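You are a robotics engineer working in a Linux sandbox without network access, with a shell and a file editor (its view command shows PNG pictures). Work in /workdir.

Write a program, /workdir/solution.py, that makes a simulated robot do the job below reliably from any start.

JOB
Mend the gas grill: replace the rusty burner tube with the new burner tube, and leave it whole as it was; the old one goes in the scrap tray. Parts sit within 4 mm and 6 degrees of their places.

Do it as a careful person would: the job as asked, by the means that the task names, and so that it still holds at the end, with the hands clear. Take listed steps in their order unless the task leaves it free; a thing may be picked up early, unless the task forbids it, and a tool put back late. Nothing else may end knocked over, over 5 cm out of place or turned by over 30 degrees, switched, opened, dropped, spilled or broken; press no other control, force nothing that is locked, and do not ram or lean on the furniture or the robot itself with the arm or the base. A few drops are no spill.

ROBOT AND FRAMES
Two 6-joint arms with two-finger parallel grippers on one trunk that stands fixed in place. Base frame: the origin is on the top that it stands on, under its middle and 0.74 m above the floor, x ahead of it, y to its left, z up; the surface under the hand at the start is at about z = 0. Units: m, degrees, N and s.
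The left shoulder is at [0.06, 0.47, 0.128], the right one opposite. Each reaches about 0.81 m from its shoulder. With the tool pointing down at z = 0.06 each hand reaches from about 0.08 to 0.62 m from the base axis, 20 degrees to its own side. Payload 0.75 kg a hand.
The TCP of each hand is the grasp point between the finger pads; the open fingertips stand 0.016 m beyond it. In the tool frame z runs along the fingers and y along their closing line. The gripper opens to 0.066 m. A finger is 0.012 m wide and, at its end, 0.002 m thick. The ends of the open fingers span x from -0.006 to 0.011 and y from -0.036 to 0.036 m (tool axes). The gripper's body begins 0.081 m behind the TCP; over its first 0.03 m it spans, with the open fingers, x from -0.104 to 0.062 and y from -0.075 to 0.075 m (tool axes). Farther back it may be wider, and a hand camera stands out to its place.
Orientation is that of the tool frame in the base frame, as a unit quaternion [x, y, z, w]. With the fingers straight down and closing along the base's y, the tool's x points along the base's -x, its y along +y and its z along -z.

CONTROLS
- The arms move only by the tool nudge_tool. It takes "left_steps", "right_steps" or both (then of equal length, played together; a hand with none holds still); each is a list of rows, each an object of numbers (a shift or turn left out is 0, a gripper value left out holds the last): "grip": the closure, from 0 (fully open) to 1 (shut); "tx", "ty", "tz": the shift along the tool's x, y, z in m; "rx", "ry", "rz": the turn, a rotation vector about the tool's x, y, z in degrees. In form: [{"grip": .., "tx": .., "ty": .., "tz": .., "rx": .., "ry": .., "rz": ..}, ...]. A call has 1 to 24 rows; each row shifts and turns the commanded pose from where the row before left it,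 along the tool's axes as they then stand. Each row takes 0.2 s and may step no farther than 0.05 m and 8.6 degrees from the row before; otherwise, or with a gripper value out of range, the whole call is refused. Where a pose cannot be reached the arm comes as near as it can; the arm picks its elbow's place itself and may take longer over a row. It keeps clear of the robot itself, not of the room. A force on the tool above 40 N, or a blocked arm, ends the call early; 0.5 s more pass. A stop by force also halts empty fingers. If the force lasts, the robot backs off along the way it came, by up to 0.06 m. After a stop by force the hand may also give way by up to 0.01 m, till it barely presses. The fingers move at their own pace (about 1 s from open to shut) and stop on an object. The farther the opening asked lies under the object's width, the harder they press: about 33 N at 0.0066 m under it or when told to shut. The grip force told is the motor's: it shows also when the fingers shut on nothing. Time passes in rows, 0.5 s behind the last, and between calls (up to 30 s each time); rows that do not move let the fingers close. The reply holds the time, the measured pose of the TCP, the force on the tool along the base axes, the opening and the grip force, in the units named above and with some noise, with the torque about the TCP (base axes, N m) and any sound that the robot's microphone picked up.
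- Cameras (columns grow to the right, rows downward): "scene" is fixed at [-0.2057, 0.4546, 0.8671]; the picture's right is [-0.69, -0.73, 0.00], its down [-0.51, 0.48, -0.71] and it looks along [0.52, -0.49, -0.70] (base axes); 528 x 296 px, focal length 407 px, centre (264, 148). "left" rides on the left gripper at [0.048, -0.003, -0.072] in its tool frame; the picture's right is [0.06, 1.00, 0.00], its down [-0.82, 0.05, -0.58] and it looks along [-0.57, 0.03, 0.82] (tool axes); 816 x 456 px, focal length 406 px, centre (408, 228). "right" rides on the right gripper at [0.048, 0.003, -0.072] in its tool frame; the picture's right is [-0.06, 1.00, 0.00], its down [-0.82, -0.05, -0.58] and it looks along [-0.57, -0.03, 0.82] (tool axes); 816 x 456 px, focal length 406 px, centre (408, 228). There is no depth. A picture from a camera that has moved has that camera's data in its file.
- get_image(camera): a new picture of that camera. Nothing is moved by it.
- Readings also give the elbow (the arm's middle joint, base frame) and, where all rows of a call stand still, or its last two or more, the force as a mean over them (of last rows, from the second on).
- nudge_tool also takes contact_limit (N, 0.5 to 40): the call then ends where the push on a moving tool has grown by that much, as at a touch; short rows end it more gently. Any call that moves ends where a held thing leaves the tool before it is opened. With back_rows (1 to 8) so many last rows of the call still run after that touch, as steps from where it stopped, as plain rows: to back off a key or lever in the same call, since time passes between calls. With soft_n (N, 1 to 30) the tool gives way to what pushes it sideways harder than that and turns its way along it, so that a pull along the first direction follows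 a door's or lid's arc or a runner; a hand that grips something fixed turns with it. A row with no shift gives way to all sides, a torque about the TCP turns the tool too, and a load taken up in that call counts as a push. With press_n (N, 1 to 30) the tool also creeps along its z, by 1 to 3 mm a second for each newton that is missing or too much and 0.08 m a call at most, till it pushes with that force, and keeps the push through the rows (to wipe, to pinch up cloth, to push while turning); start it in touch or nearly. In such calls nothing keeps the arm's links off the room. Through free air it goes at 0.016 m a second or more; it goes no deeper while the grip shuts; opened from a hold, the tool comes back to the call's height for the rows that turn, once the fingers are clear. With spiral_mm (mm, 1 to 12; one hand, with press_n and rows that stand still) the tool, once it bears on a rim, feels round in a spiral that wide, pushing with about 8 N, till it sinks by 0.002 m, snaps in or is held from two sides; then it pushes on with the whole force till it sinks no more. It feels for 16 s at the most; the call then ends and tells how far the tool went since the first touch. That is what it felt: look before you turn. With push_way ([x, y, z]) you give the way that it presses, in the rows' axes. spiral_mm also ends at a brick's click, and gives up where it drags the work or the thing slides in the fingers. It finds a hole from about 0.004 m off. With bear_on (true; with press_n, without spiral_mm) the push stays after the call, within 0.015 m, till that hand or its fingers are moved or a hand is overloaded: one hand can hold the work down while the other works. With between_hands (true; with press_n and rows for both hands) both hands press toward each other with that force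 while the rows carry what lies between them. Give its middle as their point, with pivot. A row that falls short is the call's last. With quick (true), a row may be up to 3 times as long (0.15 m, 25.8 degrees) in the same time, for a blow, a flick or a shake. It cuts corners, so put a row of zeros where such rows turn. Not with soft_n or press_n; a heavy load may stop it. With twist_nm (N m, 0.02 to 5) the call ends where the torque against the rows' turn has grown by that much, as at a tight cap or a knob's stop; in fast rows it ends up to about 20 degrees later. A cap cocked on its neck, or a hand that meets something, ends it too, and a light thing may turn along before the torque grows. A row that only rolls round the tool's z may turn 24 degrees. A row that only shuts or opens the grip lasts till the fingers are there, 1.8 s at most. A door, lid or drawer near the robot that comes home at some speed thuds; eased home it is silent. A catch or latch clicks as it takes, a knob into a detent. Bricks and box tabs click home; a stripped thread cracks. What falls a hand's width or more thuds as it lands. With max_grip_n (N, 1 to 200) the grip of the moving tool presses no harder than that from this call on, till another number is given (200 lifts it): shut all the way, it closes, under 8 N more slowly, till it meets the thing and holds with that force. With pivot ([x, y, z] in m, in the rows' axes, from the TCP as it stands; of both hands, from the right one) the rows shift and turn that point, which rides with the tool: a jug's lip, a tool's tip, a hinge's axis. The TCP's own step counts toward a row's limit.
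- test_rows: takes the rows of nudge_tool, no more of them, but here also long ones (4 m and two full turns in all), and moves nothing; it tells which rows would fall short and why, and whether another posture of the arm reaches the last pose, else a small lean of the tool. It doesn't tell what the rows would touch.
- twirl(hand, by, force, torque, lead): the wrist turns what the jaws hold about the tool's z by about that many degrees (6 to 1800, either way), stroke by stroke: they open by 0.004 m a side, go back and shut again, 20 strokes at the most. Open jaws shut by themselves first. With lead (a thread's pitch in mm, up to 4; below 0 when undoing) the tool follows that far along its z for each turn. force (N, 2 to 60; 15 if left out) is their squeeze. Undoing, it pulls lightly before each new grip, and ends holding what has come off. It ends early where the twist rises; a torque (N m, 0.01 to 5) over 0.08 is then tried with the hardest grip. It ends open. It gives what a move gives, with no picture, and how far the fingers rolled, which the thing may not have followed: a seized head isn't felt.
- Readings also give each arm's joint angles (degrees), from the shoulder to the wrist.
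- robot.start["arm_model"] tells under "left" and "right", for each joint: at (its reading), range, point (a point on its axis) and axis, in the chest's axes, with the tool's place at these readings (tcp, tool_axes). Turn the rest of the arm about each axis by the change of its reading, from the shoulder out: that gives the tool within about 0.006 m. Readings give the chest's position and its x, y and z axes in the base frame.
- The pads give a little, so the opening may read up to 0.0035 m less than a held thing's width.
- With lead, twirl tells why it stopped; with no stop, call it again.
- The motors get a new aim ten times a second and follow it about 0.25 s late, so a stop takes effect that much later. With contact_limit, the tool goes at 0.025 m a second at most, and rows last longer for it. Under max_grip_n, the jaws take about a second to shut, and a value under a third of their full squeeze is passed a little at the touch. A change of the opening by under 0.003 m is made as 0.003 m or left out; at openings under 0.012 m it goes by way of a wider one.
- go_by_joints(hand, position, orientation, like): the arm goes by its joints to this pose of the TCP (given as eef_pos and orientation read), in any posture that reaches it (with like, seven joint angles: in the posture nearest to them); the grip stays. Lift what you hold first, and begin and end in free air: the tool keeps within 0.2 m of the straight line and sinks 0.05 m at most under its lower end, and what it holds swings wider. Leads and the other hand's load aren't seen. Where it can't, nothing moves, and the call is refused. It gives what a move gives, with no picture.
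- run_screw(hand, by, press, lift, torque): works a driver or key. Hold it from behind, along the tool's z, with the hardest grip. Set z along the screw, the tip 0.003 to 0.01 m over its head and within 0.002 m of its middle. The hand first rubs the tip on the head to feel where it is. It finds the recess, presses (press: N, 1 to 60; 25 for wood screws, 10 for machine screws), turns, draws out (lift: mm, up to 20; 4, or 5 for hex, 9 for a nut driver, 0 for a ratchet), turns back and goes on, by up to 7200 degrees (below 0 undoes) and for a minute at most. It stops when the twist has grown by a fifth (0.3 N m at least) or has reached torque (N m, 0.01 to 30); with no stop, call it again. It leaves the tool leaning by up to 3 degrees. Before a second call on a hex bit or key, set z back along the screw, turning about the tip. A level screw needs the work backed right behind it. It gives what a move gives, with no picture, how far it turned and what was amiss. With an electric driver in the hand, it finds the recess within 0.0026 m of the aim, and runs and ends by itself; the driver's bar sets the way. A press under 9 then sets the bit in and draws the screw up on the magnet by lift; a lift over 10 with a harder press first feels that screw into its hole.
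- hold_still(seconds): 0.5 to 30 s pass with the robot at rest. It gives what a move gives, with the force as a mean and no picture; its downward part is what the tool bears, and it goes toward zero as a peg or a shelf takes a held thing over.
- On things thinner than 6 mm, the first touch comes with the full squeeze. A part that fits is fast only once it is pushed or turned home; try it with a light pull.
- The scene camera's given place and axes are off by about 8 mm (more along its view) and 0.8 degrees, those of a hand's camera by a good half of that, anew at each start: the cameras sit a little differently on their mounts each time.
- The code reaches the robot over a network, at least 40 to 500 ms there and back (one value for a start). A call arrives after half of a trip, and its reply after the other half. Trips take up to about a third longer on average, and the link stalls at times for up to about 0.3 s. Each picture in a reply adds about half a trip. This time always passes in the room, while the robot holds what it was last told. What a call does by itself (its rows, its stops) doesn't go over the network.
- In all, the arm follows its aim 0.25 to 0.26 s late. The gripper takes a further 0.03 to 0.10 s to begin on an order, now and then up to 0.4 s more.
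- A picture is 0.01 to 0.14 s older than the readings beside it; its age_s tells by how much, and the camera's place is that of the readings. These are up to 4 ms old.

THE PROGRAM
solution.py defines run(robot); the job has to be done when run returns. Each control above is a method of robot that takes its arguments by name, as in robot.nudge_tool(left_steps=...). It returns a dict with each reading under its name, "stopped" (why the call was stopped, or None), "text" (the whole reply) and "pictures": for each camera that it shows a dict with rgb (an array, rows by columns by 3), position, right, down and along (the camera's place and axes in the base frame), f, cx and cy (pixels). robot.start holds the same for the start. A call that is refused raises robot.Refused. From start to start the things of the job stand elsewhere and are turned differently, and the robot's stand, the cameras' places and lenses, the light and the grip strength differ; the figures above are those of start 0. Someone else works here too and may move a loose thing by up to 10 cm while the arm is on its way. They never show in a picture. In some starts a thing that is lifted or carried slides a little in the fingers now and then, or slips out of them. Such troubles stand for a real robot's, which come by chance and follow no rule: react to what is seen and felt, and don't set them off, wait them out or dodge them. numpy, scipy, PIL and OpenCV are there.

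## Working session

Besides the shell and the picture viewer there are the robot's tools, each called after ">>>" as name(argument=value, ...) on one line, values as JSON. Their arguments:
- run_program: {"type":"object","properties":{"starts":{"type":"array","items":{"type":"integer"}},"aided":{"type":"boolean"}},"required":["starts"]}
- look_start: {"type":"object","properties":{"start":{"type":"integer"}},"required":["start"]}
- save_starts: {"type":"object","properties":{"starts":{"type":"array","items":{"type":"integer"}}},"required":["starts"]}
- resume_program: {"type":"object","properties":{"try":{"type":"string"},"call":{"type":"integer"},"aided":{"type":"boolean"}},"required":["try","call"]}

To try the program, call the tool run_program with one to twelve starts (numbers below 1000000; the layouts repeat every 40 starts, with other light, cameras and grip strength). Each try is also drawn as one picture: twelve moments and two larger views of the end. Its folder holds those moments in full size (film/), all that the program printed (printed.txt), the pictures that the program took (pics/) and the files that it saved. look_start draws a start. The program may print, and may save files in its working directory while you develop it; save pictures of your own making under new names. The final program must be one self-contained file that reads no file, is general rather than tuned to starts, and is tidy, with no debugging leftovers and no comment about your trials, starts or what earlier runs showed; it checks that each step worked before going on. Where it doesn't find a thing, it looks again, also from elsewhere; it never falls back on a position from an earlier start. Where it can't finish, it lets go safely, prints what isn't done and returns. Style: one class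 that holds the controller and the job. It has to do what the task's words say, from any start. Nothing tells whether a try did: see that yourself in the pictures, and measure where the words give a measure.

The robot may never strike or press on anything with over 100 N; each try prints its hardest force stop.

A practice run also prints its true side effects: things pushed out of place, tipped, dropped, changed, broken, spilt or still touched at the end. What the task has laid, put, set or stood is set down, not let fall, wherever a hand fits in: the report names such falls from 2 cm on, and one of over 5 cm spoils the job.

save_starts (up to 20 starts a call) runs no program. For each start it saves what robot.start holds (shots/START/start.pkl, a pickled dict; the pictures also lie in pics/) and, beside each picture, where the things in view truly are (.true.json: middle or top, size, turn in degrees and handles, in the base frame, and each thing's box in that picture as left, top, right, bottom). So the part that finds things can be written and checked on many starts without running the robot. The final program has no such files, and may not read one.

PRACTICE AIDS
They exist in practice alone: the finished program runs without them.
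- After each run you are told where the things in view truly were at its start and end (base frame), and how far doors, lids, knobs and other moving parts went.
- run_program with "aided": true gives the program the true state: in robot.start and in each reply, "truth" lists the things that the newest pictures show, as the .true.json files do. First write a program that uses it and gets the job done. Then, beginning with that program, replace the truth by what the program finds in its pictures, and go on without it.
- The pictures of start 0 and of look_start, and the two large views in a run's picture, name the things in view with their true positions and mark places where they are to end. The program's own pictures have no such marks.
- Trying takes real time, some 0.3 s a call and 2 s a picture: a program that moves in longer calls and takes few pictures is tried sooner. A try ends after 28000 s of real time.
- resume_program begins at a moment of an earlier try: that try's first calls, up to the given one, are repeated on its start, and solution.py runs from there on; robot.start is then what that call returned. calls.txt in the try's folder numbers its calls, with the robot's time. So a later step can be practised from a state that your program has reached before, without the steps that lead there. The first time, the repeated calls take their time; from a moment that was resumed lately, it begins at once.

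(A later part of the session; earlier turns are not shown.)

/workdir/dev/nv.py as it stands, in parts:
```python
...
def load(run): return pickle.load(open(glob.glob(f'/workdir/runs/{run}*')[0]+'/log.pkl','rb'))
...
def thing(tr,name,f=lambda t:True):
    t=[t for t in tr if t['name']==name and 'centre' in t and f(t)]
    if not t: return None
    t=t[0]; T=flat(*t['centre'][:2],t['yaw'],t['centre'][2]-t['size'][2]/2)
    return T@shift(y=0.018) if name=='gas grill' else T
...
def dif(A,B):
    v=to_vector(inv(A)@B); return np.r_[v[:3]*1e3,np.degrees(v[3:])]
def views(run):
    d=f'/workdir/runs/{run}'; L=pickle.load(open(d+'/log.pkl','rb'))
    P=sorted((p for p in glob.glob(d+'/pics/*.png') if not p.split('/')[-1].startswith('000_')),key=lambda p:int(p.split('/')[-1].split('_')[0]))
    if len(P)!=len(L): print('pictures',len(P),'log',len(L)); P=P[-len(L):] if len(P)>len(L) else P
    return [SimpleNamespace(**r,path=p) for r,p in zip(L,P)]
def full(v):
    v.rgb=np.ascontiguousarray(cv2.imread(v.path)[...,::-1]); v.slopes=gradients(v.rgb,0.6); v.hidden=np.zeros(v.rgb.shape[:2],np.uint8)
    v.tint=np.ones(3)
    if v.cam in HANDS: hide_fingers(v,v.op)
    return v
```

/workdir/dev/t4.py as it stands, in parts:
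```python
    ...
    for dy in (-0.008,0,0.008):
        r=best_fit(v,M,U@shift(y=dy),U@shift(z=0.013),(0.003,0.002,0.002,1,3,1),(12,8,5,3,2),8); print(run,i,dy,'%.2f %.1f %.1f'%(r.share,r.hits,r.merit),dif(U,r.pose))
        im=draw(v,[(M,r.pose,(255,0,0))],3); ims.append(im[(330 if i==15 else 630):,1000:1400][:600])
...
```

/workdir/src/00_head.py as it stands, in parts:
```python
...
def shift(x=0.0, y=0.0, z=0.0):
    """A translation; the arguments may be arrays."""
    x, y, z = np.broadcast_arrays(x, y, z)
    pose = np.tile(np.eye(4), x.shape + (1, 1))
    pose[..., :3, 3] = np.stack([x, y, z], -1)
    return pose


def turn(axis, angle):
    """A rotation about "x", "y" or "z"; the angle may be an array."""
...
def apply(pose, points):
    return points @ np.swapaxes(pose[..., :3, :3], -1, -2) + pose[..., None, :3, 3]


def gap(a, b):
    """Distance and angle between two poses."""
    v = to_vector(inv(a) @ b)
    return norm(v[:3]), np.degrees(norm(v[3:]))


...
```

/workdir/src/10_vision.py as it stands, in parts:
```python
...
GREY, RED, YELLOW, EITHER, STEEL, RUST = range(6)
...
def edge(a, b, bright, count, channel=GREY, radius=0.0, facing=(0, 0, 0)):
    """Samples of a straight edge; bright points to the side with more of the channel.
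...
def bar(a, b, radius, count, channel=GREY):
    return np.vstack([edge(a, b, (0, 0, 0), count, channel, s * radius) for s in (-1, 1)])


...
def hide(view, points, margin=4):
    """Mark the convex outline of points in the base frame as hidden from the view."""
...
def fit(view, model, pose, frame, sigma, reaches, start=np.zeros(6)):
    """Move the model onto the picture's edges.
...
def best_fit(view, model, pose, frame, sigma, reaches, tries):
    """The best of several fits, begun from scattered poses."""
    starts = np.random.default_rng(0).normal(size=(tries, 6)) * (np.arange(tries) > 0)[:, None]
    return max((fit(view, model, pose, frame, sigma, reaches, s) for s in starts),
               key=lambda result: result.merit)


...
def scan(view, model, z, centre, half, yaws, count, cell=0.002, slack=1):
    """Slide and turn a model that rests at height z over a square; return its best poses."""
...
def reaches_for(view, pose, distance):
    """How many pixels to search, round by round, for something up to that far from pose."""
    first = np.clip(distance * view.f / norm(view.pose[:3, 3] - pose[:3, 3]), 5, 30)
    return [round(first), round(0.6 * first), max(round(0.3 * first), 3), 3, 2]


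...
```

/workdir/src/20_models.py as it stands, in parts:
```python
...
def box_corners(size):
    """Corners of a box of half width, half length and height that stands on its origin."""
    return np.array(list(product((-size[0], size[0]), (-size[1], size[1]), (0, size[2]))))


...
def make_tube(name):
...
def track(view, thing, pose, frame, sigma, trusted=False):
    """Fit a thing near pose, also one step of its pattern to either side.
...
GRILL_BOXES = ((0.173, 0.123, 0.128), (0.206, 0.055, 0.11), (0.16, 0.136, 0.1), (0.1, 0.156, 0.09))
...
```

```bash
cd /workdir; cat src/30_control.py src/35_find.py
```

```text
# ---------------------------------------------------------------- the controller and the job

MIRROR = {"left": np.ones(6), "right": np.array([-1, 1, 1, -1, 1, -1])}
USUAL_PLAY = np.array([0.18, 0.8, 0.38, 0.13, 0.14, 0.12])
ROW_KEYS = ("tx", "ty", "tz", "rx", "ry", "rz")


class Lost(Exception):
    """The part is no longer in the fingers."""


class GrillRepair:
    """Drives both arms through the repair, guided by the cameras."""

    def __init__(self, robot):
        self.robot = robot
        self.reply = robot.start
        self.fresh = True
        self.arm = {}
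        for hand in HANDS:
            eye = inv(read_pose(robot.start, hand)) @ make_view(robot.start["pictures"][hand]).pose
            self.arm[hand] = SimpleNamespace(
                stated_eye=eye, eye=eye, offset=np.zeros(6), lead=np.zeros(6), play=USUAL_PLAY.copy(),
                doubt=np.array([np.diag([p, 0.3 * p]) ** 2 for p in USUAL_PLAY]))
        self.grill = None
        self.bare = np.zeros(MAP_SHAPE, bool)
        self.tray = make_tray()
        self.parts = [make_grate(), make_shield(), make_tube("rusty tube"), make_tube("new tube")]
        self.grate, self.shield, self.old, self.new = self.parts

    # ------------------------------------------------------------ moving

    def joints(self, hand):
        return np.array(self.reply[hand + "_joint angles"])[[0, 1, 3, 4, 5, 6]] * MIRROR[hand]

    def tool(self, hand):
        """Where the TCP truly is."""
        return forward(hand, inverse(hand, read_pose(self.reply, hand)) + self.arm[hand].offset)

    def opening(self, hand):
        return self.reply[hand + "_opening"]

    def take_in(self, reply):
        """Keep a reply; what a joint has moved by is no longer lead of its command."""
        before = {hand: self.joints(hand) for hand in HANDS}
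        self.reply, self.fresh = reply, True
        for hand in HANDS:
            self.arm[hand].lead -= self.joints(hand) - before[hand]

    def refresh(self):
        if not self.fresh:
            self.take_in(self.robot.hold_still(seconds=0.5))

    def follow(self, hand, poses, touching=False):
        """Lead the TCP through true poses; return whether the move ran to its end.

        Friction makes each joint trail its command by its play, so the command leads by as
        much. Lead and play are estimated from the free moves.
        """
        self.refresh()
        arm, start = self.arm[hand], self.joints(hand)
        aims, side, mark = [start + arm.lead], np.zeros(6), start
        for q in inverse(hand, np.array(poses)) - arm.offset:
            moves = np.abs(q - mark) > 0.07
            side, mark = np.where(moves, np.sign(q - mark), side), np.where(moves, q, mark)
            aims.append(q + np.where(side, side * arm.play, 0.7 * np.clip(arm.lead, -arm.play, arm.play)))
        commanded = list(forward(hand, np.array(aims + aims[-1:])))
        rows = []
        for a, b in zip(commanded, commanded[1:]):
            v = to_vector(inv(a) @ b)
            parts = 1 + int(max(norm(v[:3]) / 0.045, norm(v[3:]) / 0.14))
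            steps = [from_vector(v * k / parts) for k in range(parts + 1)]
            for c, d in zip(steps, steps[1:]):
                v = to_vector(inv(c) @ d)
                rows.append(dict(zip(ROW_KEYS, np.r_[v[:3], np.degrees(v[3:])].tolist())))
        arm.lead = aims[-1] - start
        for batch in np.array_split(rows, 1 + (len(rows) - 1) // 24):
            self.take_in(self.robot.nudge_tool(**{hand + "_steps": list(batch)}))
            if self.reply["stopped"] or "short" in self.reply["text"]:
                arm.lead[:] = 0
                arm.doubt[:, 0, 0] = 1
                return False
        if not touching:
            self.learn_play(arm, side, self.joints(hand) - start)
        return True

    @staticmethod
    def learn_play(arm, side, travelled):
        """A Kalman step for each joint: one that has been moving leads by just its play."""
        for j, doubt in enumerate(arm.doubt):
            doubt += np.diag([0.03 ** 2 + (0.02 * np.abs(travelled).max()) ** 2, 0.01 ** 2])
            if side[j] * travelled[j] > 0.15 or side[j] * arm.lead[j] > arm.play[j]:
                slope = np.array([1, -side[j]])
                gain = doubt @ slope / (slope @ doubt @ slope + 0.15 ** 2)
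                change = gain * (arm.lead[j] - side[j] * arm.play[j])
                arm.lead[j] -= change[0]
                arm.play[j] = np.clip(arm.play[j] - change[1], 0.4 * USUAL_PLAY[j], 1.6 * USUAL_PLAY[j])
                doubt -= np.outer(gain, slope @ doubt)

    def glide(self, hand, goal, step=0.004, touching=False):
        """Go to goal in a straight line."""
        self.refresh()
        start = self.tool(hand)
        v = to_vector(inv(start) @ goal)
        count = 2 + int(max(norm(v[:3]) / step, np.degrees(norm(v[3:])) / 3))
        return self.follow(hand, [start @ from_vector(v * k / count) for k in range(1, count + 1)],
                           touching)

    def settle(self, hand, goal, level=0.0007, height=0.0015):
        """Glide to goal and correct until the TCP is within the given distances of it."""
        for _ in range(6):
            if not self.glide(hand, goal):
                return False
            miss = self.tool(hand)[:3, 3] - goal[:3, 3]
            if norm(miss[:2]) < level and abs(miss[2]) < height and gap(self.tool(hand), goal)[1] < 0.5:
                break
        return True

    def swing(self, hand, goal):
        self.refresh()
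        return self.follow(hand, arc(hand, self.tool(hand), goal))

    def set_opening(self, hand, opening):
        row = {"grip": float(np.clip(1 - opening / FULL_OPENING, 0, 1))}
        self.take_in(self.robot.nudge_tool(**{hand + "_steps": [row]}))

    def fold(self, hand, bearing=0.0, pitch=0.0):
        """Draw the arm in, high over the table; bearing counts toward the other arm."""
        goal = (flat(*SHOULDER[hand][:2], -bearing * np.sign(SHOULDER[hand][1]))
                @ shift(0.22, 0, 0.29) @ pointing_down(0, pitch))
        distance, angle = gap(self.tool(hand), goal)
        if distance > 0.03 or angle > 8:
            self.swing(hand, goal)

    def make_room(self, hand):
        self.fold(HANDS[1 - HANDS.index(hand)])

    # ------------------------------------------------------------ looking

    def look(self, camera):
        """A new picture, with the camera's true pose and with the fingers marked as hidden."""
        view = make_view(self.robot.get_image(camera=camera)["pictures"][camera])
        view.camera, self.fresh = camera, False
        if camera in HANDS:
            view.joints = inverse(camera, view.pose @ inv(self.arm[camera].stated_eye))
            self.place_view(view)
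            for side in (-1, 1):
                hide(view, apply(view.tool, finger_hull(self.opening(camera), side)))
        return view

    def place_view(self, view):
        view.tool = forward(view.camera, view.joints + self.arm[view.camera].offset)
        view.pose = view.tool @ self.arm[view.camera].eye

    def viewpoint(self, hand, target, height, around=0.0, pitch=0.0):
        """A TCP pose at the given height whose camera has the target before it."""
        ahead = (height + 0.072 - target[2]) * np.tan(np.radians(27 + pitch)) - 0.048
        bearing, radius = polar(hand, target)
        place = flat(*target[:2], bearing + around) @ shift(-min(ahead, radius - 0.2), 0, height)
        for _ in range(3):
            x, y = target[:2] - place[:2, 3]
            facing = np.degrees(np.arctan2(y, x)) if ahead < radius - 0.2 else bearing + around
            place = within_reach(hand, shift(*place[:3, 3]) @ pointing_down(facing, pitch))
        return place

    # ------------------------------------------------------------ calibrating

    def find_own_fingers(self, hand):
        """Learn from the outline of its fingers how a camera sits on the hand."""
        arm = self.arm[hand]
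        for bearing, pitch in ((0, -12), (25, -12), (-20, -12), (50, -12), (0, 5)):
            self.fold(hand, bearing, pitch)
            view = self.look(hand)
            view.hidden[:] = 0
            result = best_fit(view, finger_edges(self.opening(hand)), view.tool, view.pose,
                              (0.004, 0.004, 0.005, 0.4, 0.4, 0.4), (30, 15, 8, 4, 3), 12)
            if result.share > 0.7:
                arm.eye = inv(result.pose) @ view.pose
                return
        raise RuntimeError(f"the {hand} camera does not make out its own fingers")

    def spy_grill(self):
        """A rough place of the grill from the scene camera, or None."""
        view = self.look("scene")
        poses = scan(view, WHOLE_GRILL[::3], np.eye(4), np.array([0.35, 0.0]), 0.4,
                     np.arange(-180, 0, 3), 4, cell=0.004, slack=0)
        result = max((fit(view, WHOLE_GRILL, p, p, (0.01, 0.01, 0.008, 0.8, 0.8, 3), (3, 2, 2))
                      for p in poses), key=lambda r: r.merit)
        return result.pose if result.share > 0.3 else None

    @staticmethod
    def sight_grill(view, near, known):
        """The whole grill in a hand's picture; the camera's pose may be degrees off."""
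        poses = [near] if known else []
        poses += scan(view, WHOLE_GRILL[::3], np.eye(4), near[:2, 3], 0.2, np.arange(-180, 0, 3), 3,
                      cell=0.004)
        results = []
        for pose in poses:
            rough = best_fit(view, rim_edges(), pose, pose @ shift(z=RIM[2]),
                             (0.015, 0.015, 0.015, 4, 4, 3), (40, 25, 15, 8), 3)
            results.append(best_fit(view, WHOLE_GRILL, rough.pose, rough.pose @ shift(z=RIM[2]),
                                    (0.003, 0.003, 0.003, 1, 1, 0.7), (8, 5, 3, 3), 4))
        result = max(results, key=lambda r: r.merit)
        return result.pose if result.share > 0.6 and result.hits > 200 else None

    def solve_calibration(self, sightings, eyes):
        """Fit joint offsets, camera mounts and the grill's place; return each sighting's miss."""
        scale = np.r_[[0.001] * 3, np.radians([0.25] * 3)]
        mount = np.r_[[0.0007] * 3, np.radians([0.25] * 3)]

        def misses(v):
            grill = flat(*v[24:])
            return np.array([
                to_vector(inv(grill @ inv(seen)) @ forward(hand, q + v[12 * i:12 * i + 6])
                          @ eyes[hand] @ from_vector(v[12 * i + 6:12 * i + 12] * mount)) / scale
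                for hand, q, seen in sightings for i in [HANDS.index(hand)]])

        prior = np.tile([1 / 3] * 6 + [1] * 6, 2)
        v = least_squares(lambda v: np.r_[misses(v).ravel(), v[:24] * prior],
                          np.r_[np.zeros(24), self.grill[:2, 3], yaw_of(self.grill)]).x
        for hand, values in zip(HANDS, v[:24].reshape(2, 12)):
            self.arm[hand].offset = values[:6]
            self.arm[hand].eye = eyes[hand] @ from_vector(values[6:] * mount)
        self.grill = flat(*v[24:])
        return norm(misses(v), axis=1)

    def calibrate(self):
        """Look at the grill from several sides with each hand, to learn the joints' errors."""
        for hand in HANDS:
            self.find_own_fingers(hand)
        eyes = {hand: self.arm[hand].eye for hand in HANDS}
        self.grill = self.spy_grill()
        views, sightings = [], []
        for hand in HANDS:
            self.make_room(hand)
            for height, around, pitch in ((0.30, 0, 5), (0.24, 60, 0), (0.25, -60, 0), (0.22, 0, 22)):
                target = self.grill[:3, 3] + (0, 0, RIM[2])
                self.swing(hand, self.viewpoint(hand, target, height, around, pitch))
                view = self.look(hand)
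                pose = self.sight_grill(view, self.grill, bool(sightings))
                if pose is not None:
                    views.append(view)
                    sightings.append((hand, view.joints, inv(view.pose) @ pose))
                    if len(sightings) == 1:
                        self.grill = flat(*pose[:2, 3], yaw_of(pose))
                    self.solve_calibration(sightings, eyes)
        for view in views:
            self.place_view(view)
        return views

    # ------------------------------------------------------------ finding things

    def survey(self, views):
        """Find the rusty side of the grill, the tray, the new tube and the bare table."""
        rust = [sum(rustiness(view, self.grill @ turn("z", yaw) @ self.old.seat).sum() for view in views)
                for yaw in (0, 180)]
        if max(rust) < 2 * min(rust) + 20:
            raise RuntimeError("no burner tube stands out as the rusty one")
        self.grill = self.grill @ turn("z", 180 * np.argmax(rust))
        for part in (self.grate, self.shield, self.old):
            part.pose, part.seen = self.grill @ part.seat, True
        around = []
        for hand in reversed(HANDS):
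            self.make_room(hand)
            for bearing in (65, 25, -15):
                self.fold(hand, bearing, 6)
                around.append(self.look(hand))
        for thing in (self.tray, self.new):
            for view in around:
                if self.recognise(view, thing, apply(view.tool, np.array([[-0.13, 0, 0.29]]))[0], 0.3):
                    break
            else:
                self.search(thing)
        self.bare = bare_table(views + around, self.boxes())

    def looks_right(self, view, thing, result):
        """Whether a fit is good, and shows that very thing rather than its like."""
        if result.share < 0.55 or result.hits < 35:
            return False
        if thing is self.tray:
            return share_of(yellowness(view, result.pose)) > 0.5
        if over(self.grill @ shift(x=-HALF_PITCH), (0.01, 0.12), result.pose):
            return False
        if thing is self.old or thing is self.new:
            return (share_of(rustiness(view, result.pose)) > 0.4) == (thing is self.old)
        return True

    def recognise(self, view, thing, centre, half):
        """Find a thing in a view, up to half from centre; keep its pose and tell if it was there."""
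        yaws = np.arange(0, 360 / len(thing.turns), 2.5)
        poses = [] if thing.pose is None else [thing.pose]
        poses += scan(view, thing.edges[::1 + len(thing.edges) // 150], np.eye(4), centre, half, yaws, 4)
        if thing.pose is not None and over(self.grill, RIM, thing.pose):
            poses += [thing.pose @ turn("z", 180)] * (len(thing.turns) == 1)
        results = [track(view, thing, pose, pose, (0.003, 0.003, 0.003, 1.5, 2, 1.5)) for pose in poses]
        results = [result for result in results if self.looks_right(view, thing, result)]
        thing.seen = bool(results)
        if results:
            pose = max(results, key=lambda result: result.merit).pose
            thing.pose = pose if thing.pose is None else alike(thing, pose, thing.pose)
        return thing.seen

    def search(self, thing):
        """Look for a thing where it was last, round about there, and then all over the table."""
        places = [(x, y, 0) for y, x in product((-0.15, -0.4, 0.15, 0.4), (0.4, 0.2))]
        if thing.pose is not None:
            x, y = thing.pose[:2, 3]
            places = [(x, y, 0), (x, y, 55), (x, y, -55)] + places
        for x, y, around in places:
            hand = "left" if y > 0 else "right"
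            target = np.array([x, y, 0.1 * over(self.grill, RIM, shift(x, y))])
            self.make_room(hand)
            self.swing(hand, self.viewpoint(hand, target, 0.24, around))
            view = self.look(hand)
            if self.recognise(view, thing, target, 0.2):
                return view
        raise RuntimeError(f"the {thing.name} is nowhere to be seen")

    def grill_stays(self, view):
        """Whether what shows of the grill past a held part is where it should be."""
        result = best_fit(view, OTHER_HALF, self.grill, self.grill @ shift(z=RIM[2]),
                          (0.002, 0.002, 0.002, 0.4, 0.4, 0.5), reaches_for(view, view.tool, 0.004), 5)
        return result.share > 0.3

    def tray_stays(self, view):
        """Whether what shows of the tray past a held part is where it should be."""
        pose = self.tray.pose
        result = track(view, self.tray, pose, pose, (0.003, 0.003, 0.002, 1, 1, 1.5))
        return result.share > 0.5 and (~yellowness(view, result.pose)).sum() < 8

    def see_in_hand(self, hand, part):
        """Measure how the part lies in the fingers; return the view, with the part as hidden."""
        view = self.look(hand)
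        result = track_in_hand(view, part)
        part.seen = result.share > 0.6
        if part.seen:
            part.held = inv(view.tool) @ result.pose
        part.pose = view.tool @ part.held
        for solid in part.solids:
            hide(view, apply(part.pose, solid))
        return view
```

```bash
cd /workdir; cat src/40_choose.py src/45_job.py; cat dev/devtail.py dev/b.sh dev/nv.py
```

```text
    # ------------------------------------------------------------ choosing a way

    def boxes(self, *leave_out):
        """What stands on the table, each thing as poses and sizes of boxes."""
        things = [part for part in self.parts + [self.tray]
                  if part.pose is not None and not any(part is other for other in leave_out)]
        return (ROBOT_BOXES + [(self.grill, size) for size in GRILL_BOXES]
                + [(thing.pose, thing.size) for thing in things])

    def surroundings(self, part, pose):
        """The crowding map for a hand that works on the part at pose; None within the grill."""
        if over(self.grill, RIM, pose):
            return None
        in_tray = over(self.tray.pose, self.tray.size, pose)
        return crowding_map(self.boxes(part, self.tray if in_tray else None), self.bare)

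    def goals(self, part, place, hand, costs):
        """Poses that put the part in its place, and their costs."""
        if place == SEAT:
            return self.grill @ part.seat @ turn("z", part.turns), np.zeros(len(part.turns))
        if place == TRAY:
            ways = np.array(list(product((-0.02, 0, 0.02), (-6, 0, 6), (0, 180))))
            return (self.tray.pose @ shift(ways[:, 0], 0, 0.004) @ turn("z", ways[:, 1] + ways[:, 2]),
                    (ways[:, 0] / 0.02) ** 2 + (ways[:, 1] / 8) ** 2)
        poses, crowded = table_spots(part, [hand], costs, 400)
        x, y = (poses[:, :2, 3] - SHOULDER[hand][:2]).T
        return poses, crowded + 4 * np.maximum(np.abs(y) - 0.05, 0) + 3 * np.maximum(x - 0.3, 0)

    def plan(self, part, place, holding=None):
        """The next move of the part: straight to its place, or to where it can be taken anew.

        holding is the way whose grasp a hand has on the part already.
        """
        costs = crowding_map(self.boxes(part), self.bare)
        around = self.surroundings(part, part.pose)
        takes, sets, ways = {}, {}, []
        for hand in HANDS:
            takes[hand] = effort(hand, part, part.pose[None], around)[0] + part.awkward + part.shunned[hand]
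            if holding:
                takes[hand] = 1000.0 * ((np.arange(len(part.grasps)) != holding.index) | (hand != holding.hand))
            poses, extra = self.goals(part, place, hand, costs)
            there = costs if place == TABLE else self.surroundings(part, poses[0])
            sets[hand] = effort(hand, part, poses, there) + extra[:, None]
            ways.append(cheapest(hand, part, poses, takes[hand] + sets[hand], costs, place))
        if min(way.cost for way in ways) > HANDOVER_COST + 1:
            for first, second in product(HANDS, HANDS):
                onward = sets[second].min(0) + part.awkward + part.shunned[second]
                if takes[first].min() + onward.min() + HANDOVER_COST < min(way.cost for way in ways):
                    poses, extra = table_spots(part, (first, second), costs)
                    extra += (effort(second, part, poses, costs) + onward).min(1) + HANDOVER_COST
                    total = takes[first] + effort(first, part, poses, costs) + extra[:, None]
                    ways.append(cheapest(first, part, poses, total, costs, TABLE))
        return min(ways, key=lambda way: way.cost)

    @staticmethod
    def shun(part, way):
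        """Make a grasp that has failed, and those like it, dearer for that hand."""
        part.shunned[way.hand] += [2.0 * (gap(grasp, way.grasp)[1] < 10) for grasp in part.grasps]

    # ------------------------------------------------------------ taking and setting down

    def shaft(self, hand, part, pose, grasp, start, end):
        """TCP poses that move the part from start to end above pose; None is the carrying height."""
        top = max(CARRY_HEIGHT - pose[2, 3], STRAIGHT_RISE + 0.01)
        start, end = (top if rise is None else rise for rise in (start, end))
        steps = np.sin(np.linspace(0, np.pi / 2, 4 + int(abs(end - start) / 0.007))[1:]) ** 2
        return lifted(hand, part, pose, best_lean(hand, part, pose, grasp),
                      start + steps * (end - start)) @ grasp

    def above(self, hand, part, pose, grasp):
        return self.shaft(hand, part, pose, grasp, None, None)[-1]

    def withdraw(self, hand, part):
        """Stop pressing, open the fingers just clear of the part and draw them up."""
        self.glide(hand, self.tool(hand), touching=True)
        self.set_opening(hand, part.spread)
        part.held = None
        self.follow(hand, self.shaft(hand, part, part.pose, inv(part.pose) @ self.tool(hand), 0, None))
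        self.set_opening(hand, FULL_OPENING)

    def still_there(self, view, thing):
        """Find a thing anew; return whether it is about where it was."""
        before = thing.pose
        return (self.recognise(view, thing, before[:3, 3], 0.12)
                and np.less(gap(before, thing.pose), (0.015, 8)).all())

    def grip(self, hand, part, grasp):
        """From above the part, bring the fingers round it and shut them; return whether they hold it."""
        self.set_opening(hand, part.spread)
        if not self.follow(hand, self.shaft(hand, part, part.pose, grasp, None, STRAIGHT_RISE)):
            return False
        view = self.look(hand)
        result = track(view, part, part.pose, part.pose, (0.002, 0.002, 0.002, 0.7, 1, 0.7), trusted=True)
        if not self.looks_right(view, part, result) or gap(part.pose, result.pose)[0] > 0.012:
            return False
        part.pose = result.pose
        if not (self.settle(hand, raised(part.pose, STRAIGHT_RISE - 0.005) @ grasp, 0.0015, 0.004)
                and self.settle(hand, part.pose @ grasp, 0.001, 0.0012)
                and gap(self.tool(hand), part.pose @ grasp)[0] < 0.004):
            return False
        part.held = inv(self.tool(hand)) @ part.pose
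        self.set_opening(hand, 0)
        return abs(self.opening(hand) - part.width) < 0.004

    def pick(self, part, way):
        """Take the part up to the carrying height; return whether that worked."""
        hand = way.hand
        self.make_room(hand)
        self.swing(hand, self.above(hand, part, part.pose, way.grasp))
        if not self.still_there(self.look(hand), part):
            return False
        if not self.grip(hand, part, way.grasp):
            self.shun(part, way)
            self.withdraw(hand, part)
            return False
        self.see_in_hand(hand, part)
        lying = part.pose
        if part.untouched and sits(part, lying, self.grill @ part.seat, 0.004):
            for user in (self.old, self.new) if part is self.old else (part,):
                user.seat = inv(self.grill) @ lying
        part.untouched = False
        self.carry(hand, part, self.shaft(hand, part, part.pose, inv(part.held), 0, None))
        self.settle(hand, self.above(hand, part, lying, inv(part.held)), 0.003, 0.003)
        self.see_in_hand(hand, part)
        return True

    def carry(self, hand, part, poses, touching=False):
        arrived = self.follow(hand, poses, touching)
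        if self.opening(hand) < 0.3 * part.width:
            raise Lost
        return arrived

    def set_down(self, hand, part, goal):
        """Lower the part onto the table or into the tray; return whether it got there."""
        self.carry(hand, part, self.shaft(hand, part, goal, inv(part.held), None, 0.015))
        self.see_in_hand(hand, part)
        self.glide(hand, raised(goal, -0.003) @ inv(part.held), 0.003, touching=True)
        part.pose = self.tool(hand) @ part.held
        return part.pose[2, 3] < goal[2, 3] + 0.012

    def fit_in(self, hand, part, goal):
        """Lower the part into its seat, feeling round for it; return whether it sits."""
        self.settle(hand, self.above(hand, part, goal, inv(part.held)), 0.001, 0.003)
        self.carry(hand, part, self.shaft(hand, part, goal, inv(part.held), None, STRAIGHT_RISE))
        for x, y in ((0, 0), (0, 0.002), (0, -0.002), (0.002, 0), (-0.002, 0)):
            self.see_in_hand(hand, part)
            aim = goal @ shift(x, y)
            if not (part.seen and self.settle(hand, raised(aim, part.entry) @ inv(part.held), 0.0007, 0.002)):
                return False
            self.glide(hand, raised(aim, -0.003) @ inv(part.held), 0.002, touching=True)
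            self.see_in_hand(hand, part)
            if part.seen and sits(part, part.pose, goal):
                return True
            self.carry(hand, part, [raised(goal, -0.004) @ shift(0.003 * np.cos(a), 0.003 * np.sin(a))
                                    @ inv(part.held) for a in np.linspace(0, 4 * np.pi, 19)]
                       + [raised(goal, -0.004) @ inv(part.held)] * 2, touching=True)
            self.see_in_hand(hand, part)
            if part.seen and sits(part, part.pose, goal):
                return True
            self.glide(hand, raised(self.tool(hand), STRAIGHT_RISE))
        return False

    def put(self, part, way, tries=4):
        """Carry the held part to the way's goal and leave it there, or else on the table."""
        hand = way.hand
        for _ in range(tries):
            self.carry(hand, part, arc(hand, self.tool(hand), self.above(hand, part, way.goal, inv(part.held))))
            view = self.see_in_hand(hand, part)
            if way.place == TRAY and not self.tray_stays(view):
                self.tray.seen = False
                way = self.plan(part, TABLE, way)
            elif way.place == SEAT and not self.grill_stays(view) and False:
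                pass
            elif (self.fit_in if way.place == SEAT else self.set_down)(hand, part, way.goal):
                self.withdraw(hand, part)
                return
            else:
                self.shun(part, way)
                self.bare &= footprints([(way.goal, part.size)] * (way.place == TABLE)) == 0
                part.pose = self.tool(hand) @ part.held
                self.carry(hand, part, self.shaft(hand, part, part.pose, inv(part.held), 0, None))
                way = self.plan(part, TABLE, way)
        raise RuntimeError(f"the {part.name} cannot be set down")

    # ------------------------------------------------------------ the job

    def lies_at(self, part, place):
        if place == SEAT:
            return sits(part, part.pose, self.grill @ part.seat, 0.0035)
        if place == TRAY:
            return all(over(self.tray.pose, self.tray.size, shift(*corner))
                       for corner in apply(part.pose, part.corners)) and part.pose[2, 3] < 0.012
        return part.pose[2, 3] < 0.02 and not over(self.grill, RIM, part.pose)

    def bring(self, part, place):
        """Move a part until it is seen to lie in its place."""
        for _ in range(10):
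            if not self.tray.seen:
                self.search(self.tray)
            if not part.seen:
                self.search(part)
            if self.lies_at(part, place):
                return
            way = self.plan(part, place)
            if way.cost > IMPOSSIBLE:
                raise RuntimeError(f"the {part.name} cannot be brought to the {place}")
            try:
                if self.pick(part, way):
                    self.put(part, way)
                    view = self.look(way.hand)
                    self.recognise(view, part, part.pose[:3, 3], 0.12)
                    if over(self.tray.pose, self.tray.size, part.pose):
                        self.search(self.tray)
            except Lost:
                part.pose, part.seen = self.tool(way.hand) @ part.held, False
                self.withdraw(way.hand, part)
        raise RuntimeError(f"the {part.name} does not get to the {place}")

    def mend(self):
        for hand in HANDS:
            self.fold(hand)
        self.survey(self.calibrate())
        self.bring(self.grate, TABLE)
        self.bring(self.shield, TABLE)
        self.bring(self.old, TRAY if self.plan(self.old, TRAY).cost < 7 else TABLE)
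        self.bring(self.new, SEAT)
        self.bring(self.old, TRAY)
        self.bring(self.shield, SEAT)
        self.bring(self.grate, SEAT)
        for hand in HANDS:
            self.fold(hand)

import pickle as _pk, time as _tm, traceback as _tb, sys as _sys
np.set_printoptions(suppress=True,linewidth=220,precision=1)
LOG=[]; STATE={}
_fit=fit
def fit(view,model,pose,frame,sigma,reaches,start=np.zeros(6)):
    r=_fit(view,model,pose,frame,sigma,reaches,start)
    if hasattr(view,'rec'):
        k=len(model); old=view.rec['fits'].get(k)
        if old is None or r.merit>old['merit']: view.rec['fits'][k]=dict(model=model.astype(np.float32),pose=r.pose,merit=r.merit,share=r.share,hits=r.hits)
    return r
class Spy:
    def __init__(s,robot): s.r=robot; s.start=robot.start; s.Refused=robot.Refused; s.n=0; s.truth=None; s.t=0
    def __getattr__(s,name):
        def call(**kw):
            s.n+=1; r=getattr(s.r,name)(**kw)
            if name=='get_image': s.truth=r.get('truth')
            else:
                s.t=r.get('t')
                x=[l for l in r['text'].split('\n') if not l.startswith(('t:','left_','right_','chest','left joints','right joints','stops so far'))]
                if x or r['stopped']: print('   !',s.n,name,r['stopped'],x)
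            return r
        return call
def dif(A,B):
    v=to_vector(inv(A)@B); return np.r_[v[:3]*1e3,np.degrees(v[3:])]
def xyz(T): return '(%.3f %.3f %.3f yaw %.0f tilt %.1f)'%(*T[:3,3],yaw_of(T),tilt_of(T))
def gname(g):
    return '(%+.0f p%.0f r%.0f y%.0f)'%(np.degrees(np.arctan2(-g[1,0],-g[0,0])),np.degrees(np.arcsin(-g[2,0])),np.degrees(np.arcsin(g[2,1])),1e3*(g@shift(z=0.007))[1,3])
NAMES={'grate':'grill grate','heat shield':'heat shield','rusty tube':'rusty burner tube','new tube':'burner tube','scrap tray':'scrap tray'}
class Dev(GrillRepair):
    def say(s,*a): print(f'[{s.robot.n} v{len(LOG)-1}]',*a)
    def true(s,p):
        ts=[t for t in s.robot.truth or [] if t['name']==NAMES[p.name] and 'centre' in t]
        if not ts or p.pose is None: return ''
        c=(p.pose@[0,0,p.size[2]/2,1])[:3]; t=min(ts,key=lambda t:norm(c-t['centre']))
        return 'TRUE err %s yaw %.0f tilt %s'%((c-t['centre'])*1e3,(yaw_of(p.pose)-t['yaw']+90)%180-90,t.get('tilt'))
    def fits(s): return ' '.join('%.2f/%.0f'%(f['share'],f['hits']) for f in LOG[-1]['fits'].values())
    def look(self,camera,*a,**k):
        v=super().look(camera,*a,**k)
        v.rec=dict(n=self.robot.n,cam=camera,pose=v.pose,tool=getattr(v,'tool',None),joints=getattr(v,'joints',None),f=v.f,centre=v.centre,fits={},truth=self.robot.truth,op=self.opening(camera) if camera in HANDS else 0,t=self.robot.t)
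        LOG.append(v.rec); return v
    def place_view(s,v):
        super().place_view(v)
        if hasattr(v,'rec'): v.rec.update(pose=v.pose,tool=v.tool)
    def solve_calibration(s,*a):
        s.miss=super().solve_calibration(*a); return s.miss
    def survey(s,v):
        s.say('calibrated',s.miss,xyz(s.grill))
        super().survey(v); STATE.update(bare=s.bare,grill=s.grill,tray=s.tray.pose,new=s.new.pose,arm=s.arm)
    def plan(s,p,pl,*a,**k):
        w=super().plan(p,pl,*a,**k); s.say('PLAN',p.name,pl,'->',w.place,w.hand,'%.1f'%w.cost,gname(w.grasp),xyz(w.goal)); return w
    def recognise(s,v,p,*a,**k):
        old=p.pose; r=super().recognise(v,p,*a,**k)
        s.say('recognise',p.name,r,' '.join('%.2f/%.0f'%(f['share'],f['hits']) for f in v.rec['fits'].values()),xyz(p.pose) if r else '',dif(old,p.pose) if r and old is not None else '',s.true(p) if r else ''); return r
    def see_in_hand(s,h,p,*a,**k):
        old=p.held
        try: v=super().see_in_hand(h,p,*a,**k)
        except Lost: s.say('LOST',p.name,s.fits(),s.opening(h)); raise
        s.say(' in hand',s.fits(),'op %.4f'%s.opening(h),'slide',dif(old,p.held),'at',dif(s.grill@p.seat,alike(p,p.pose,s.grill@p.seat)) if over(s.grill,RIM,p.pose) else xyz(p.pose),'F',np.array(s.reply[h+'_ft_force']),s.true(p)); return v
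    def grill_stays(s,v,*a,**k):
        g=super().grill_stays(v,*a,**k); f=LOG[-1]['fits'].get(len(OTHER_HALF)); s.say(' grill_stays',g,s.fits(),dif(s.grill@shift(0.084,0,0.12),f['pose']@shift(0.084,0,0.12))); return g
    def tray_stays(s,v,*a,**k):
        g=super().tray_stays(v,*a,**k); s.say(' tray_stays',g,s.fits(),'%.2f'%share_of(yellowness(v,s.tray.pose))); return g
    def follow(s,h,poses,touching=False):
        r=super().follow(h,poses,touching)
        if touching: s.say('  touch miss',(s.tool(h)[:3,3]-poses[-1][:3,3])*1e3,'F',np.array(s.reply[h+'_ft_force']))
        return r
    def lies_at(s,p,pl,*a,**k):
        r=super().lies_at(p,pl,*a,**k); s.say('lies_at',p.name,pl,r); return r
    def fit_in(s,*a,**k):
        r=super().fit_in(*a,**k); s.say('fit_in',r); return r
    def settle(s,h,g,*a,**k):
        n=s.robot.n; r=super().settle(h,g,*a,**k); s.say('  settle',s.robot.n-n,(s.tool(h)[:3,3]-g[:3,3])*1e3,'%.2f'%gap(s.tool(h),g)[1]); return r
def run(robot):
    x=Dev(Spy(robot)); t0=_tm.time()
    try: x.mend(); print('DONE')
    except Exception: _tb.print_exc(file=_sys.stdout)
    print('\n'*3+'.'*1500);print('calls',x.robot.n,'views',len(LOG),'t',x.robot.t,'real %.0f'%(_tm.time()-t0),'cpu %.0f'%_tm.process_time())
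    _pk.dump(LOG,open('log.pkl','wb')); _pk.dump(STATE,open('state.pkl','wb'))
cd /workdir && cat src/*.py dev/devtail.py > solution.py && python -c "import solution" && echo built
import pickle,glob,json,time,sys
exec(compile(''.join(open(_f).read() for _f in sorted(glob.glob('/workdir/src/*.py'))),'src','exec'))
np.set_printoptions(suppress=True,linewidth=200,precision=2)
def load(run): return pickle.load(open(glob.glob(f'/workdir/runs/{run}*')[0]+'/log.pkl','rb'))
def shot(s): return pickle.load(open(f'/workdir/shots/{s}/start.pkl','rb'))
def truth(s):
    th={}
    for c in ['scene','left','right']:
        for t in json.load(open(f'/workdir/shots/{s}/pics/000_{c}.true.json'))['things']:
            if 'centre' in t: th[(t['name'],tuple(t['centre']))]=t
    return list(th.values())
def thing(tr,name,f=lambda t:True):
    t=[t for t in tr if t['name']==name and 'centre' in t and f(t)]
    if not t: return None
    t=t[0]; T=flat(*t['centre'][:2],t['yaw'],t['centre'][2]-t['size'][2]/2)
    return T@shift(y=0.018) if name=='gas grill' else T
def draw(view,items,k=1,gam=1,flip=True,mask=False):
    im=(255*(view.rgb/255.)**gam).astype(np.uint8)
    if mask: im=im.copy(); im[view.hidden>0,2]=160
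    im=cv2.resize(im,None,fx=k,fy=k,interpolation=cv2.INTER_CUBIC if k>=1 else cv2.INTER_AREA).copy()
    for S,T,col in items:
        P,n,ok=outline_in(view,S,T)
        for p in pixels(view,P)[ok]:
            if np.abs(p).max()<3000: cv2.circle(im,(int(round((p[0]+.5)*k-.5)),int(round((p[1]+.5)*k-.5))),1,col,-1)
    return np.ascontiguousarray(im[::-1,::-1]) if flip and view.rgb.shape[1]>600 else im
def mont(ims,cols,out='/workdir/dev/a.png'):
    h=max(i.shape[0] for i in ims);w=max(i.shape[1] for i in ims); M=np.zeros((h*((len(ims)+cols-1)//cols),w*cols,3),np.uint8)
    for k,i in enumerate(ims): M[(k//cols)*h:(k//cols)*h+i.shape[0],(k%cols)*w:(k%cols)*w+i.shape[1]]=i
    cv2.imwrite(out,M[...,::-1])
def dif(A,B):
    v=to_vector(inv(A)@B); return np.r_[v[:3]*1e3,np.degrees(v[3:])]
def views(run):
    d=f'/workdir/runs/{run}'; L=pickle.load(open(d+'/log.pkl','rb'))
    P=sorted((p for p in glob.glob(d+'/pics/*.png') if not p.split('/')[-1].startswith('000_')),key=lambda p:int(p.split('/')[-1].split('_')[0]))
    if len(P)!=len(L): print('pictures',len(P),'log',len(L)); P=P[-len(L):] if len(P)>len(L) else P
    return [SimpleNamespace(**r,path=p) for r,p in zip(L,P)]
def full(v):
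    v.rgb=np.ascontiguousarray(cv2.imread(v.path)[...,::-1]); v.slopes=gradients(v.rgb,0.6); v.hidden=np.zeros(v.rgb.shape[:2],np.uint8)
    v.tint=np.ones(3)
    if v.cam in HANDS: hide_fingers(v,v.op)
    return v
```

```bash
cd /workdir; cat dev/r2.py; cat dev/mk.py; cat dev/p1.py; cat dev/sv.py; ls runs | tail -30
```

```text
from nv import *
TH={'burner tube':make_tube('new'),'rusty burner tube':make_tube('old'),'heat shield':make_shield(),'grill grate':make_grate(),'scrap tray':make_tray()}
D=pickle.load(open('bench.pkl','rb')); rng=np.random.default_rng(1); R={}; cache={}
part=int(sys.argv[1])
for run,i,name,T,sh,h in D[part::2]:
    if 'tube' not in name: continue
    if run not in cache: cache={run:views(run)}
    v=full(SimpleNamespace(**vars(cache[run][i]))); th=TH[name]; c=T[:3,3]+np.r_[rng.uniform(-.08,.08,2),0]
    yaws=np.arange(0,180,2.5)
    m=edge((0,-0.107,0.015),(0,0.107,0.015),(1,0,0),40,RUST if 'rusty' in name else STEEL)
    g=thing(v.truth,'gas grill')
    for k in ('plain','hide'):
        if k=='hide' and g is not None: hide(v,apply(g,box_corners(GRILL_BOXES[0])))
        t=time.time(); P=scan(v,m,0,c,0.2,yaws,30)
        dd=[dif(T,min((p,p@turn('z',180)),key=lambda q:gap(q,T)[1])) for p in P]
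        rank=[j for j,d in enumerate(dd) if abs(d[0])<7 and abs(d[1])<7+1e3*th.period and abs(d[5])<6]
        R.setdefault((name,k),[]).append(rank[0] if rank else 99)
        if k=='hide' and (not rank or rank[0]>0): print(run,i,name,'%.2f/%.0f'%(sh,h),rank[:1],dd[0],'%.1f'%(time.time()-t))
for k,a in sorted(R.items()): print(k,len(a),[x for x in sorted(a) if x])
from nv import *
import os
TH={'burner tube':make_tube('new'),'rusty burner tube':make_tube('old'),'heat shield':make_shield(),'grill grate':make_grate(),'scrap tray':make_tray()}
D=[]; rng=np.random.default_rng(0)
for d in sorted(glob.glob('/workdir/runs/018_*')):
    run=os.path.basename(d); V=views(run); cnt={}
    for i in rng.permutation(len(V)):
        v=V[i]
        if v.cam not in HANDS or v.op<0.06 or i<11: continue
        g=thing(v.truth,'gas grill')
        for t in v.truth:
            if t['name'] not in TH or 'centre' not in t or t['centre'][2]>0.025 or t['tilt']>3 or cnt.get(t['name'],0)>=3: continue
            T=thing([t],t['name']); th=TH[t['name']]
            if norm(T[:2,3]-v.pose[:2,3])>0.4: continue
            if not hasattr(v,'rgb'): full(v)
            b=max((best_fit(v,th.edges,T@turn('z',a),T,(0.006,0.006,0.003,1.5,2,1.5),reaches_for(v,T,0.015),8) for a in (0,180)),key=lambda r:r.merit)
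            b=track(v,th,b.pose,b.pose,(0.003,0.003,0.003,1.5,2,1.5))
            if b.share>0.65 and b.hits>45:
                D.append((run,int(i),t['name'],b.pose,b.share,b.hits)); cnt[t['name']]=cnt.get(t['name'],0)+1
        if hasattr(v,'rgb'): del v.rgb,v.slopes,v.hidden
    print(run,cnt,flush=True)
pickle.dump(D,open('bench.pkl','wb')); print(len(D))
from nv import *
def setup(s):
    tr=truth(s); x=GrillRepair.__new__(GrillRepair); x.grill=thing(tr,'gas grill')
    x.grate,x.shield,x.old,x.new=x.parts=[make_grate(),make_shield(),make_tube('old'),make_tube('new')]
    for p in x.parts: p.pose=x.grill@p.seat
    x.new.pose=thing(tr,'burner tube',lambda t:t['centre'][2]<0.03)
    x.tray=make_tray(); x.tray.pose=thing(tr,'scrap tray'); x.leaf=thing(tr,'leaflet')
    if x.leaf is None: x.leaf=flat(0.9,-0.6,-90)
    x.bare=footprints([(x.leaf,(0.21,0.097,0.26))])==0
    X,Y=np.meshgrid(np.arange(321)*0.005-0.5,np.arange(321)*0.005-0.8); x.bare&=(np.abs(Y)<0.62)&(X>-0.07)
    return x
def gname(g):
    z=g[:3,2]; return '(%+.0f p%.0f r%.0f y%.0f)'%(np.degrees(np.arctan2(-g[1,0],-g[0,0])),np.degrees(np.arcsin(-g[2,0])),np.degrees(np.arcsin(g[2,1])),1e3*(g@shift(z=0.007))[1,3])
def leafdist(x,P):
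    L=apply(inv(x.leaf),P.reshape(-1,3)); sg=np.sign((inv(x.leaf)@[0,0,0,1])[1]); y=L[:,1]*sg
    front=(y-0.097+L[:,2]*0.193/0.265)*0.81
    return np.max([front,np.abs(L[:,0])-0.21,L[:,2]-0.265,-y-0.097],0).min()
def boxdist(T,size,P):
    L=apply(inv(T),P.reshape(-1,3)); return np.max([np.abs(L[:,0])-size[0],np.abs(L[:,1])-size[1],L[:,2]-size[2]],0).min()
if __name__=='__main__':
  for s in map(int,sys.argv[1:]) if sys.argv[1:] else range(40):
    x=setup(s); out=[]; t0=time.time()
    for p,pl in ((x.grate,TABLE),(x.shield,TABLE),(x.old,TRAY),(x.new,SEAT),(x.shield,SEAT),(x.grate,SEAT)):
        for k in range(3):
            w=x.plan(p,pl); h=w.hand; ls=[]; tops=[]; ds=[]
            for T in (p.pose,w.goal):
                lean=LEANS[lift_costs(h,p,T,w.grasp[None]).argmin()]; tops.append(lifted(h,p,T,lean)@w.grasp); ls.append(lean)
                ds+=[norm(wrist_of(h,T@w.grasp)),norm(wrist_of(h,tops[-1]))]
            path=np.concatenate([arc(h,*tops),[p.pose@w.grasp,w.goal@w.grasp]]); pts=np.concatenate([apply(path,gripper_points(p.spread)),apply(path@inv(w.grasp),p.outline)],1)
            dl=leafdist(x,pts); dm=boxdist(*ROBOT_BOXES[0],pts); dg=min(boxdist(x.grill,b,pts[:-2]) for b in GRILL_BOXES)
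            flag=w.cost>3.5 or dl<0.03 or dm<0.02 or dg<0.01
            out.append(f"{p.name[:3]}>{w.place[:2]}:{h[0]}{w.cost:.1f}"+(f"{gname(w.grasp)}{ls} d{[round(1e3*d) for d in ds]} leaf{dl*1e3:.0f} mast{dm*1e3:.0f} gr{dg*1e3:.0f}" if flag and '-v' or len(sys.argv)>1 else ''))
            p.pose=w.goal
            if w.place==pl: break
    print(s,'%.0fs'%(time.time()-t0),' '.join(o.split('(')[0] for o in out)); 
    for o in out:
        if '(' in o: print('       ',o)
    sys.stdout.flush()
# usage: sv.py cols scale [m] [n] run:idx[,idx] ...
from nv import *
cols=int(sys.argv[1]); k=float(sys.argv[2]); ims=[]; cs=[(0,255,0),(255,0,255),(0,255,255),(255,128,0)]
for a in sys.argv[3:]:
    if ':' not in a: continue
    run,idx=a.split(':'); V=views(run)
    for i in map(int,idx.split(',')):
        v=full(V[i]); im=draw(v,[] if 'n' in sys.argv else [(f['model'],f['pose'],cs[j%4]) for j,f in enumerate(v.fits.values())],k,0.85,mask='m' in sys.argv)
        cv2.putText(im,f"{i} n{v.n} "+' '.join('%.2f'%f['share'] for f in v.fits.values()),(3,14),0,0.45,(255,255,0),1); ims.append(im)
mont(ims,cols)
006_start32
007_start32
008_start32
009_start32
010_start22
010_start3
010_start7
011_start3
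012_start3
013_start13
013_start22
013_start32
013_start7
014_start3
015_start3
016_start3
017_start13
017_start3
018_start0
018_start1
018_start10
018_start13
018_start18
018_start2
018_start21
018_start29
018_start32
018_start34
018_start7
018_start9
```

```bash
cd /workdir/dev; cat > r3.py <<'E'
from nv import *
TH={'burner tube':make_tube('new'),'rusty burner tube':make_tube('old')}
D=pickle.load(open('bench.pkl','rb')); rng=np.random.default_rng(1); R={}; cache={}
part=int(sys.argv[1])
FL=bar((0,-0.1,0.013),(0,0.065,0.013),0.0113,24,EITHER)
def along(v,th,poses):
    lines=[best_fit(v,FL,p,p,(0.003,0.001,0.0005,0.3,0.3,3),reaches_for(v,p,0.005),3) for p in poses]
    lines=sorted(lines,key=lambda r:-r.merit); keep=[]
    for l in lines:
        if all(abs((inv(k)@l.pose)[0,3])>0.004 or abs((inv(k)@l.pose)[1,3])>0.03 or abs((inv(k)@l.pose)[0,1])>0.05 for k in keep): keep.append(l.pose)
    res=[]
    for p in keep[:4]:
        rs=[fit(v,th.edges,q,q,(0.002,0.003,0.002,1,2,1),reaches_for(v,q,0.003)[0:5:2]) for a in (0,180) for y in np.arange(-5,6)*0.008 for q in [p@shift(y=y)@turn('z',a)]]
        res.append(max(rs,key=lambda r:r.merit).pose)
    return res
for run,i,name,T,sh,h in D[part::2]:
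    if 'tube' not in name: continue
    if run not in cache: cache={run:views(run)}
    v=full(SimpleNamespace(**vars(cache[run][i]))); th=TH[name]; c=T[:3,3]+np.r_[rng.uniform(-.08,.08,2),0]
    yaws=np.arange(0,180,2.5); rusty='rusty' in name
    st=edge((0,-0.107,0.015),(0,0.107,0.015),(1,0,0),40,RUST if rusty else STEEL)
    fl=bar((0,-0.1,0.013),(0,0.085,0.013),0.0113,24,RED if rusty else GREY)
    fe=bar((0,-0.1,0.013),(0,0.085,0.013),0.0113,24,EITHER)
    g=thing(v.truth,'gas grill')
    if g is not None: hide(v,apply(g,box_corners(GRILL_BOXES[0])))
    for k,m in (('st+fl',np.vstack([st,fl])),('st+fe',np.vstack([st,fe]))):
        t=time.time(); P=scan(v,m,0,c,0.2,yaws,12); t1=time.time()-t
        dd=[dif(T,min((p,p@turn('z',180)),key=lambda q:gap(q,T)[1])) for p in P]
        rank=[j for j,d in enumerate(dd) if abs(d[0])<7 and abs(d[1])<44 and abs(d[5])<6]
        rs=[track(v,th,p,p,(0.003,0.003,0.003,1.5,2,1.5)) for p in along(v,th,P)]
        b=max(rs,key=lambda r:r.merit); ok=gap(b.pose,T)[0]<0.003 and gap(b.pose,T)[1]<8
        R.setdefault((name,k),[]).append((rank[0] if rank else 99,ok))
        if not ok: print(k,run,i,name,'%.2f/%.0f'%(sh,h),rank[:1],'got %.2f/%.0f'%(b.share,b.hits),dif(T,b.pose),'%.1f %.1f'%(t1,time.time()-t),flush=True)
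for k,a in sorted(R.items()): print(k,len(a),[x for x,_ in sorted(a) if x],sum(o for _,o in a))
E
export OMP_NUM_THREADS=1; (python r3.py 0 > o0.txt 2>&1 & python r3.py 1 > o1.txt 2>&1; wait); cat o0.txt o1.txt
```

```text
st+fl 018_start10 45 rusty burner tube 0.81/55 [5] got 0.36/81 [-165.96  149.27    5.04    4.64   -3.29  119.45] 0.4 2.0
st+fe 018_start10 45 rusty burner tube 0.81/55 [1] got 0.73/51 [ 3.82  1.62 -2.68  0.31 -1.69  1.72] 0.4 1.9
st+fl 018_start34 17 burner tube 0.71/140 [] got 0.28/57 [-139.33   29.9     0.16   -1.28    0.18  -26.46] 0.3 1.1
st+fe 018_start34 17 burner tube 0.71/140 [] got 0.27/24 [-211.22 -118.8     1.36   -0.22   -0.03  155.21] 0.3 1.1
st+fe 018_start34 31 burner tube 0.77/52 [0] got 0.90/48 [ 4.57  1.1   3.13  2.85 -0.21 -4.08] 0.3 1.1
st+fl 018_start7 25 burner tube 0.75/132 [0] got 0.95/94 [-3.16  4.21  3.08  0.36 -0.26  0.45] 0.3 1.1
st+fe 018_start7 25 burner tube 0.75/132 [0] got 0.95/94 [-3.36  4.47  3.27  0.39 -0.27  0.49] 0.3 1.2
('burner tube', 'st+fe') 21 [1, 3, 7, 99] 18
('burner tube', 'st+fl') 21 [1, 6, 99] 19
('rusty burner tube', 'st+fe') 15 [1, 99] 14
('rusty burner tube', 'st+fl') 15 [1, 1, 5] 14
st+fl 018_start0 39 burner tube 0.71/130 [0] got 0.90/147 [ -0.03  -8.24  -0.12   0.11   1.36 179.91] 0.3 1.2
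st+fe 018_start0 39 burner tube 0.71/130 [0] got 0.90/147 [ -0.03  -8.24  -0.12   0.11   1.36 179.91] 0.3 1.2
st+fl 018_start0 37 burner tube 0.71/121 [0] got 0.71/123 [  0.02 -16.27  -0.34   0.97   0.42 179.82] 0.3 1.2
st+fe 018_start0 37 burner tube 0.71/121 [0] got 0.92/130 [-154.63   72.17    2.36   -1.09   -0.32   -5.28] 0.3 1.2
st+fl 018_start0 38 burner tube 0.80/143 [0] got 0.82/209 [-156.01   57.21    6.07    0.58    0.15   -4.92] 0.3 1.2
st+fe 018_start0 38 burner tube 0.80/143 [9] got 0.82/209 [-155.96   57.08    5.74    0.51    0.17   -4.94] 0.3 1.2
st+fl 018_start1 39 rusty burner tube 0.85/61 [] got 0.55/42 [ 2.53 -3.17 -3.56 -0.11  0.19 -0.01] 0.2 1.0
st+fl 018_start1 61 rusty burner tube 0.84/65 [0] got 0.84/68 [   0.79  -79.55   -1.17   -0.31    0.88 -179.57] 0.2 1.0
st+fl 018_start10 44 rusty burner tube 0.99/92 [0] got 0.99/98 [ 0.01 24.1   0.01  0.15 -0.01 -0.04] 0.2 1.1
st+fe 018_start10 44 rusty burner tube 0.99/92 [0] got 0.99/98 [ 0.02 24.01  0.03  0.02 -0.02 -0.  ] 0.3 1.1
st+fl 018_start13 103 rusty burner tube 0.88/67 [0] got 0.48/52 [ -1.07 -17.23  -2.9   -0.56  -1.17 179.92] 0.2 1.1
st+fl 018_start32 44 rusty burner tube 0.84/137 [0] got 0.88/162 [  -0.1    -8.04    0.25   -0.35   -0.52 -179.94] 0.2 1.1
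st+fe 018_start32 44 rusty burner tube 0.84/137 [0] got 0.88/162 [  -0.13   -8.15    0.02   -0.52   -0.65 -179.93] 0.3 1.5
st+fe 018_start34 38 burner tube 0.95/139 [0] got 0.91/148 [80.97 63.26 -0.53  0.2  -0.03 35.26] 0.3 1.2
('burner tube', 'st+fe') 15 [1, 2, 3, 6, 7, 9] 11
('burner tube', 'st+fl') 15 [2, 6] 12
('rusty burner tube', 'st+fe') 12 [1, 2, 3, 6] 10
('rusty burner tube', 'st+fl') 12 [4, 99] 7
```

```bash
cd /workdir/dev; python sv.py 2 0.9 n 018_start0:37,39 018_start34:17 018_start10:44
```

```text
(no output)
```

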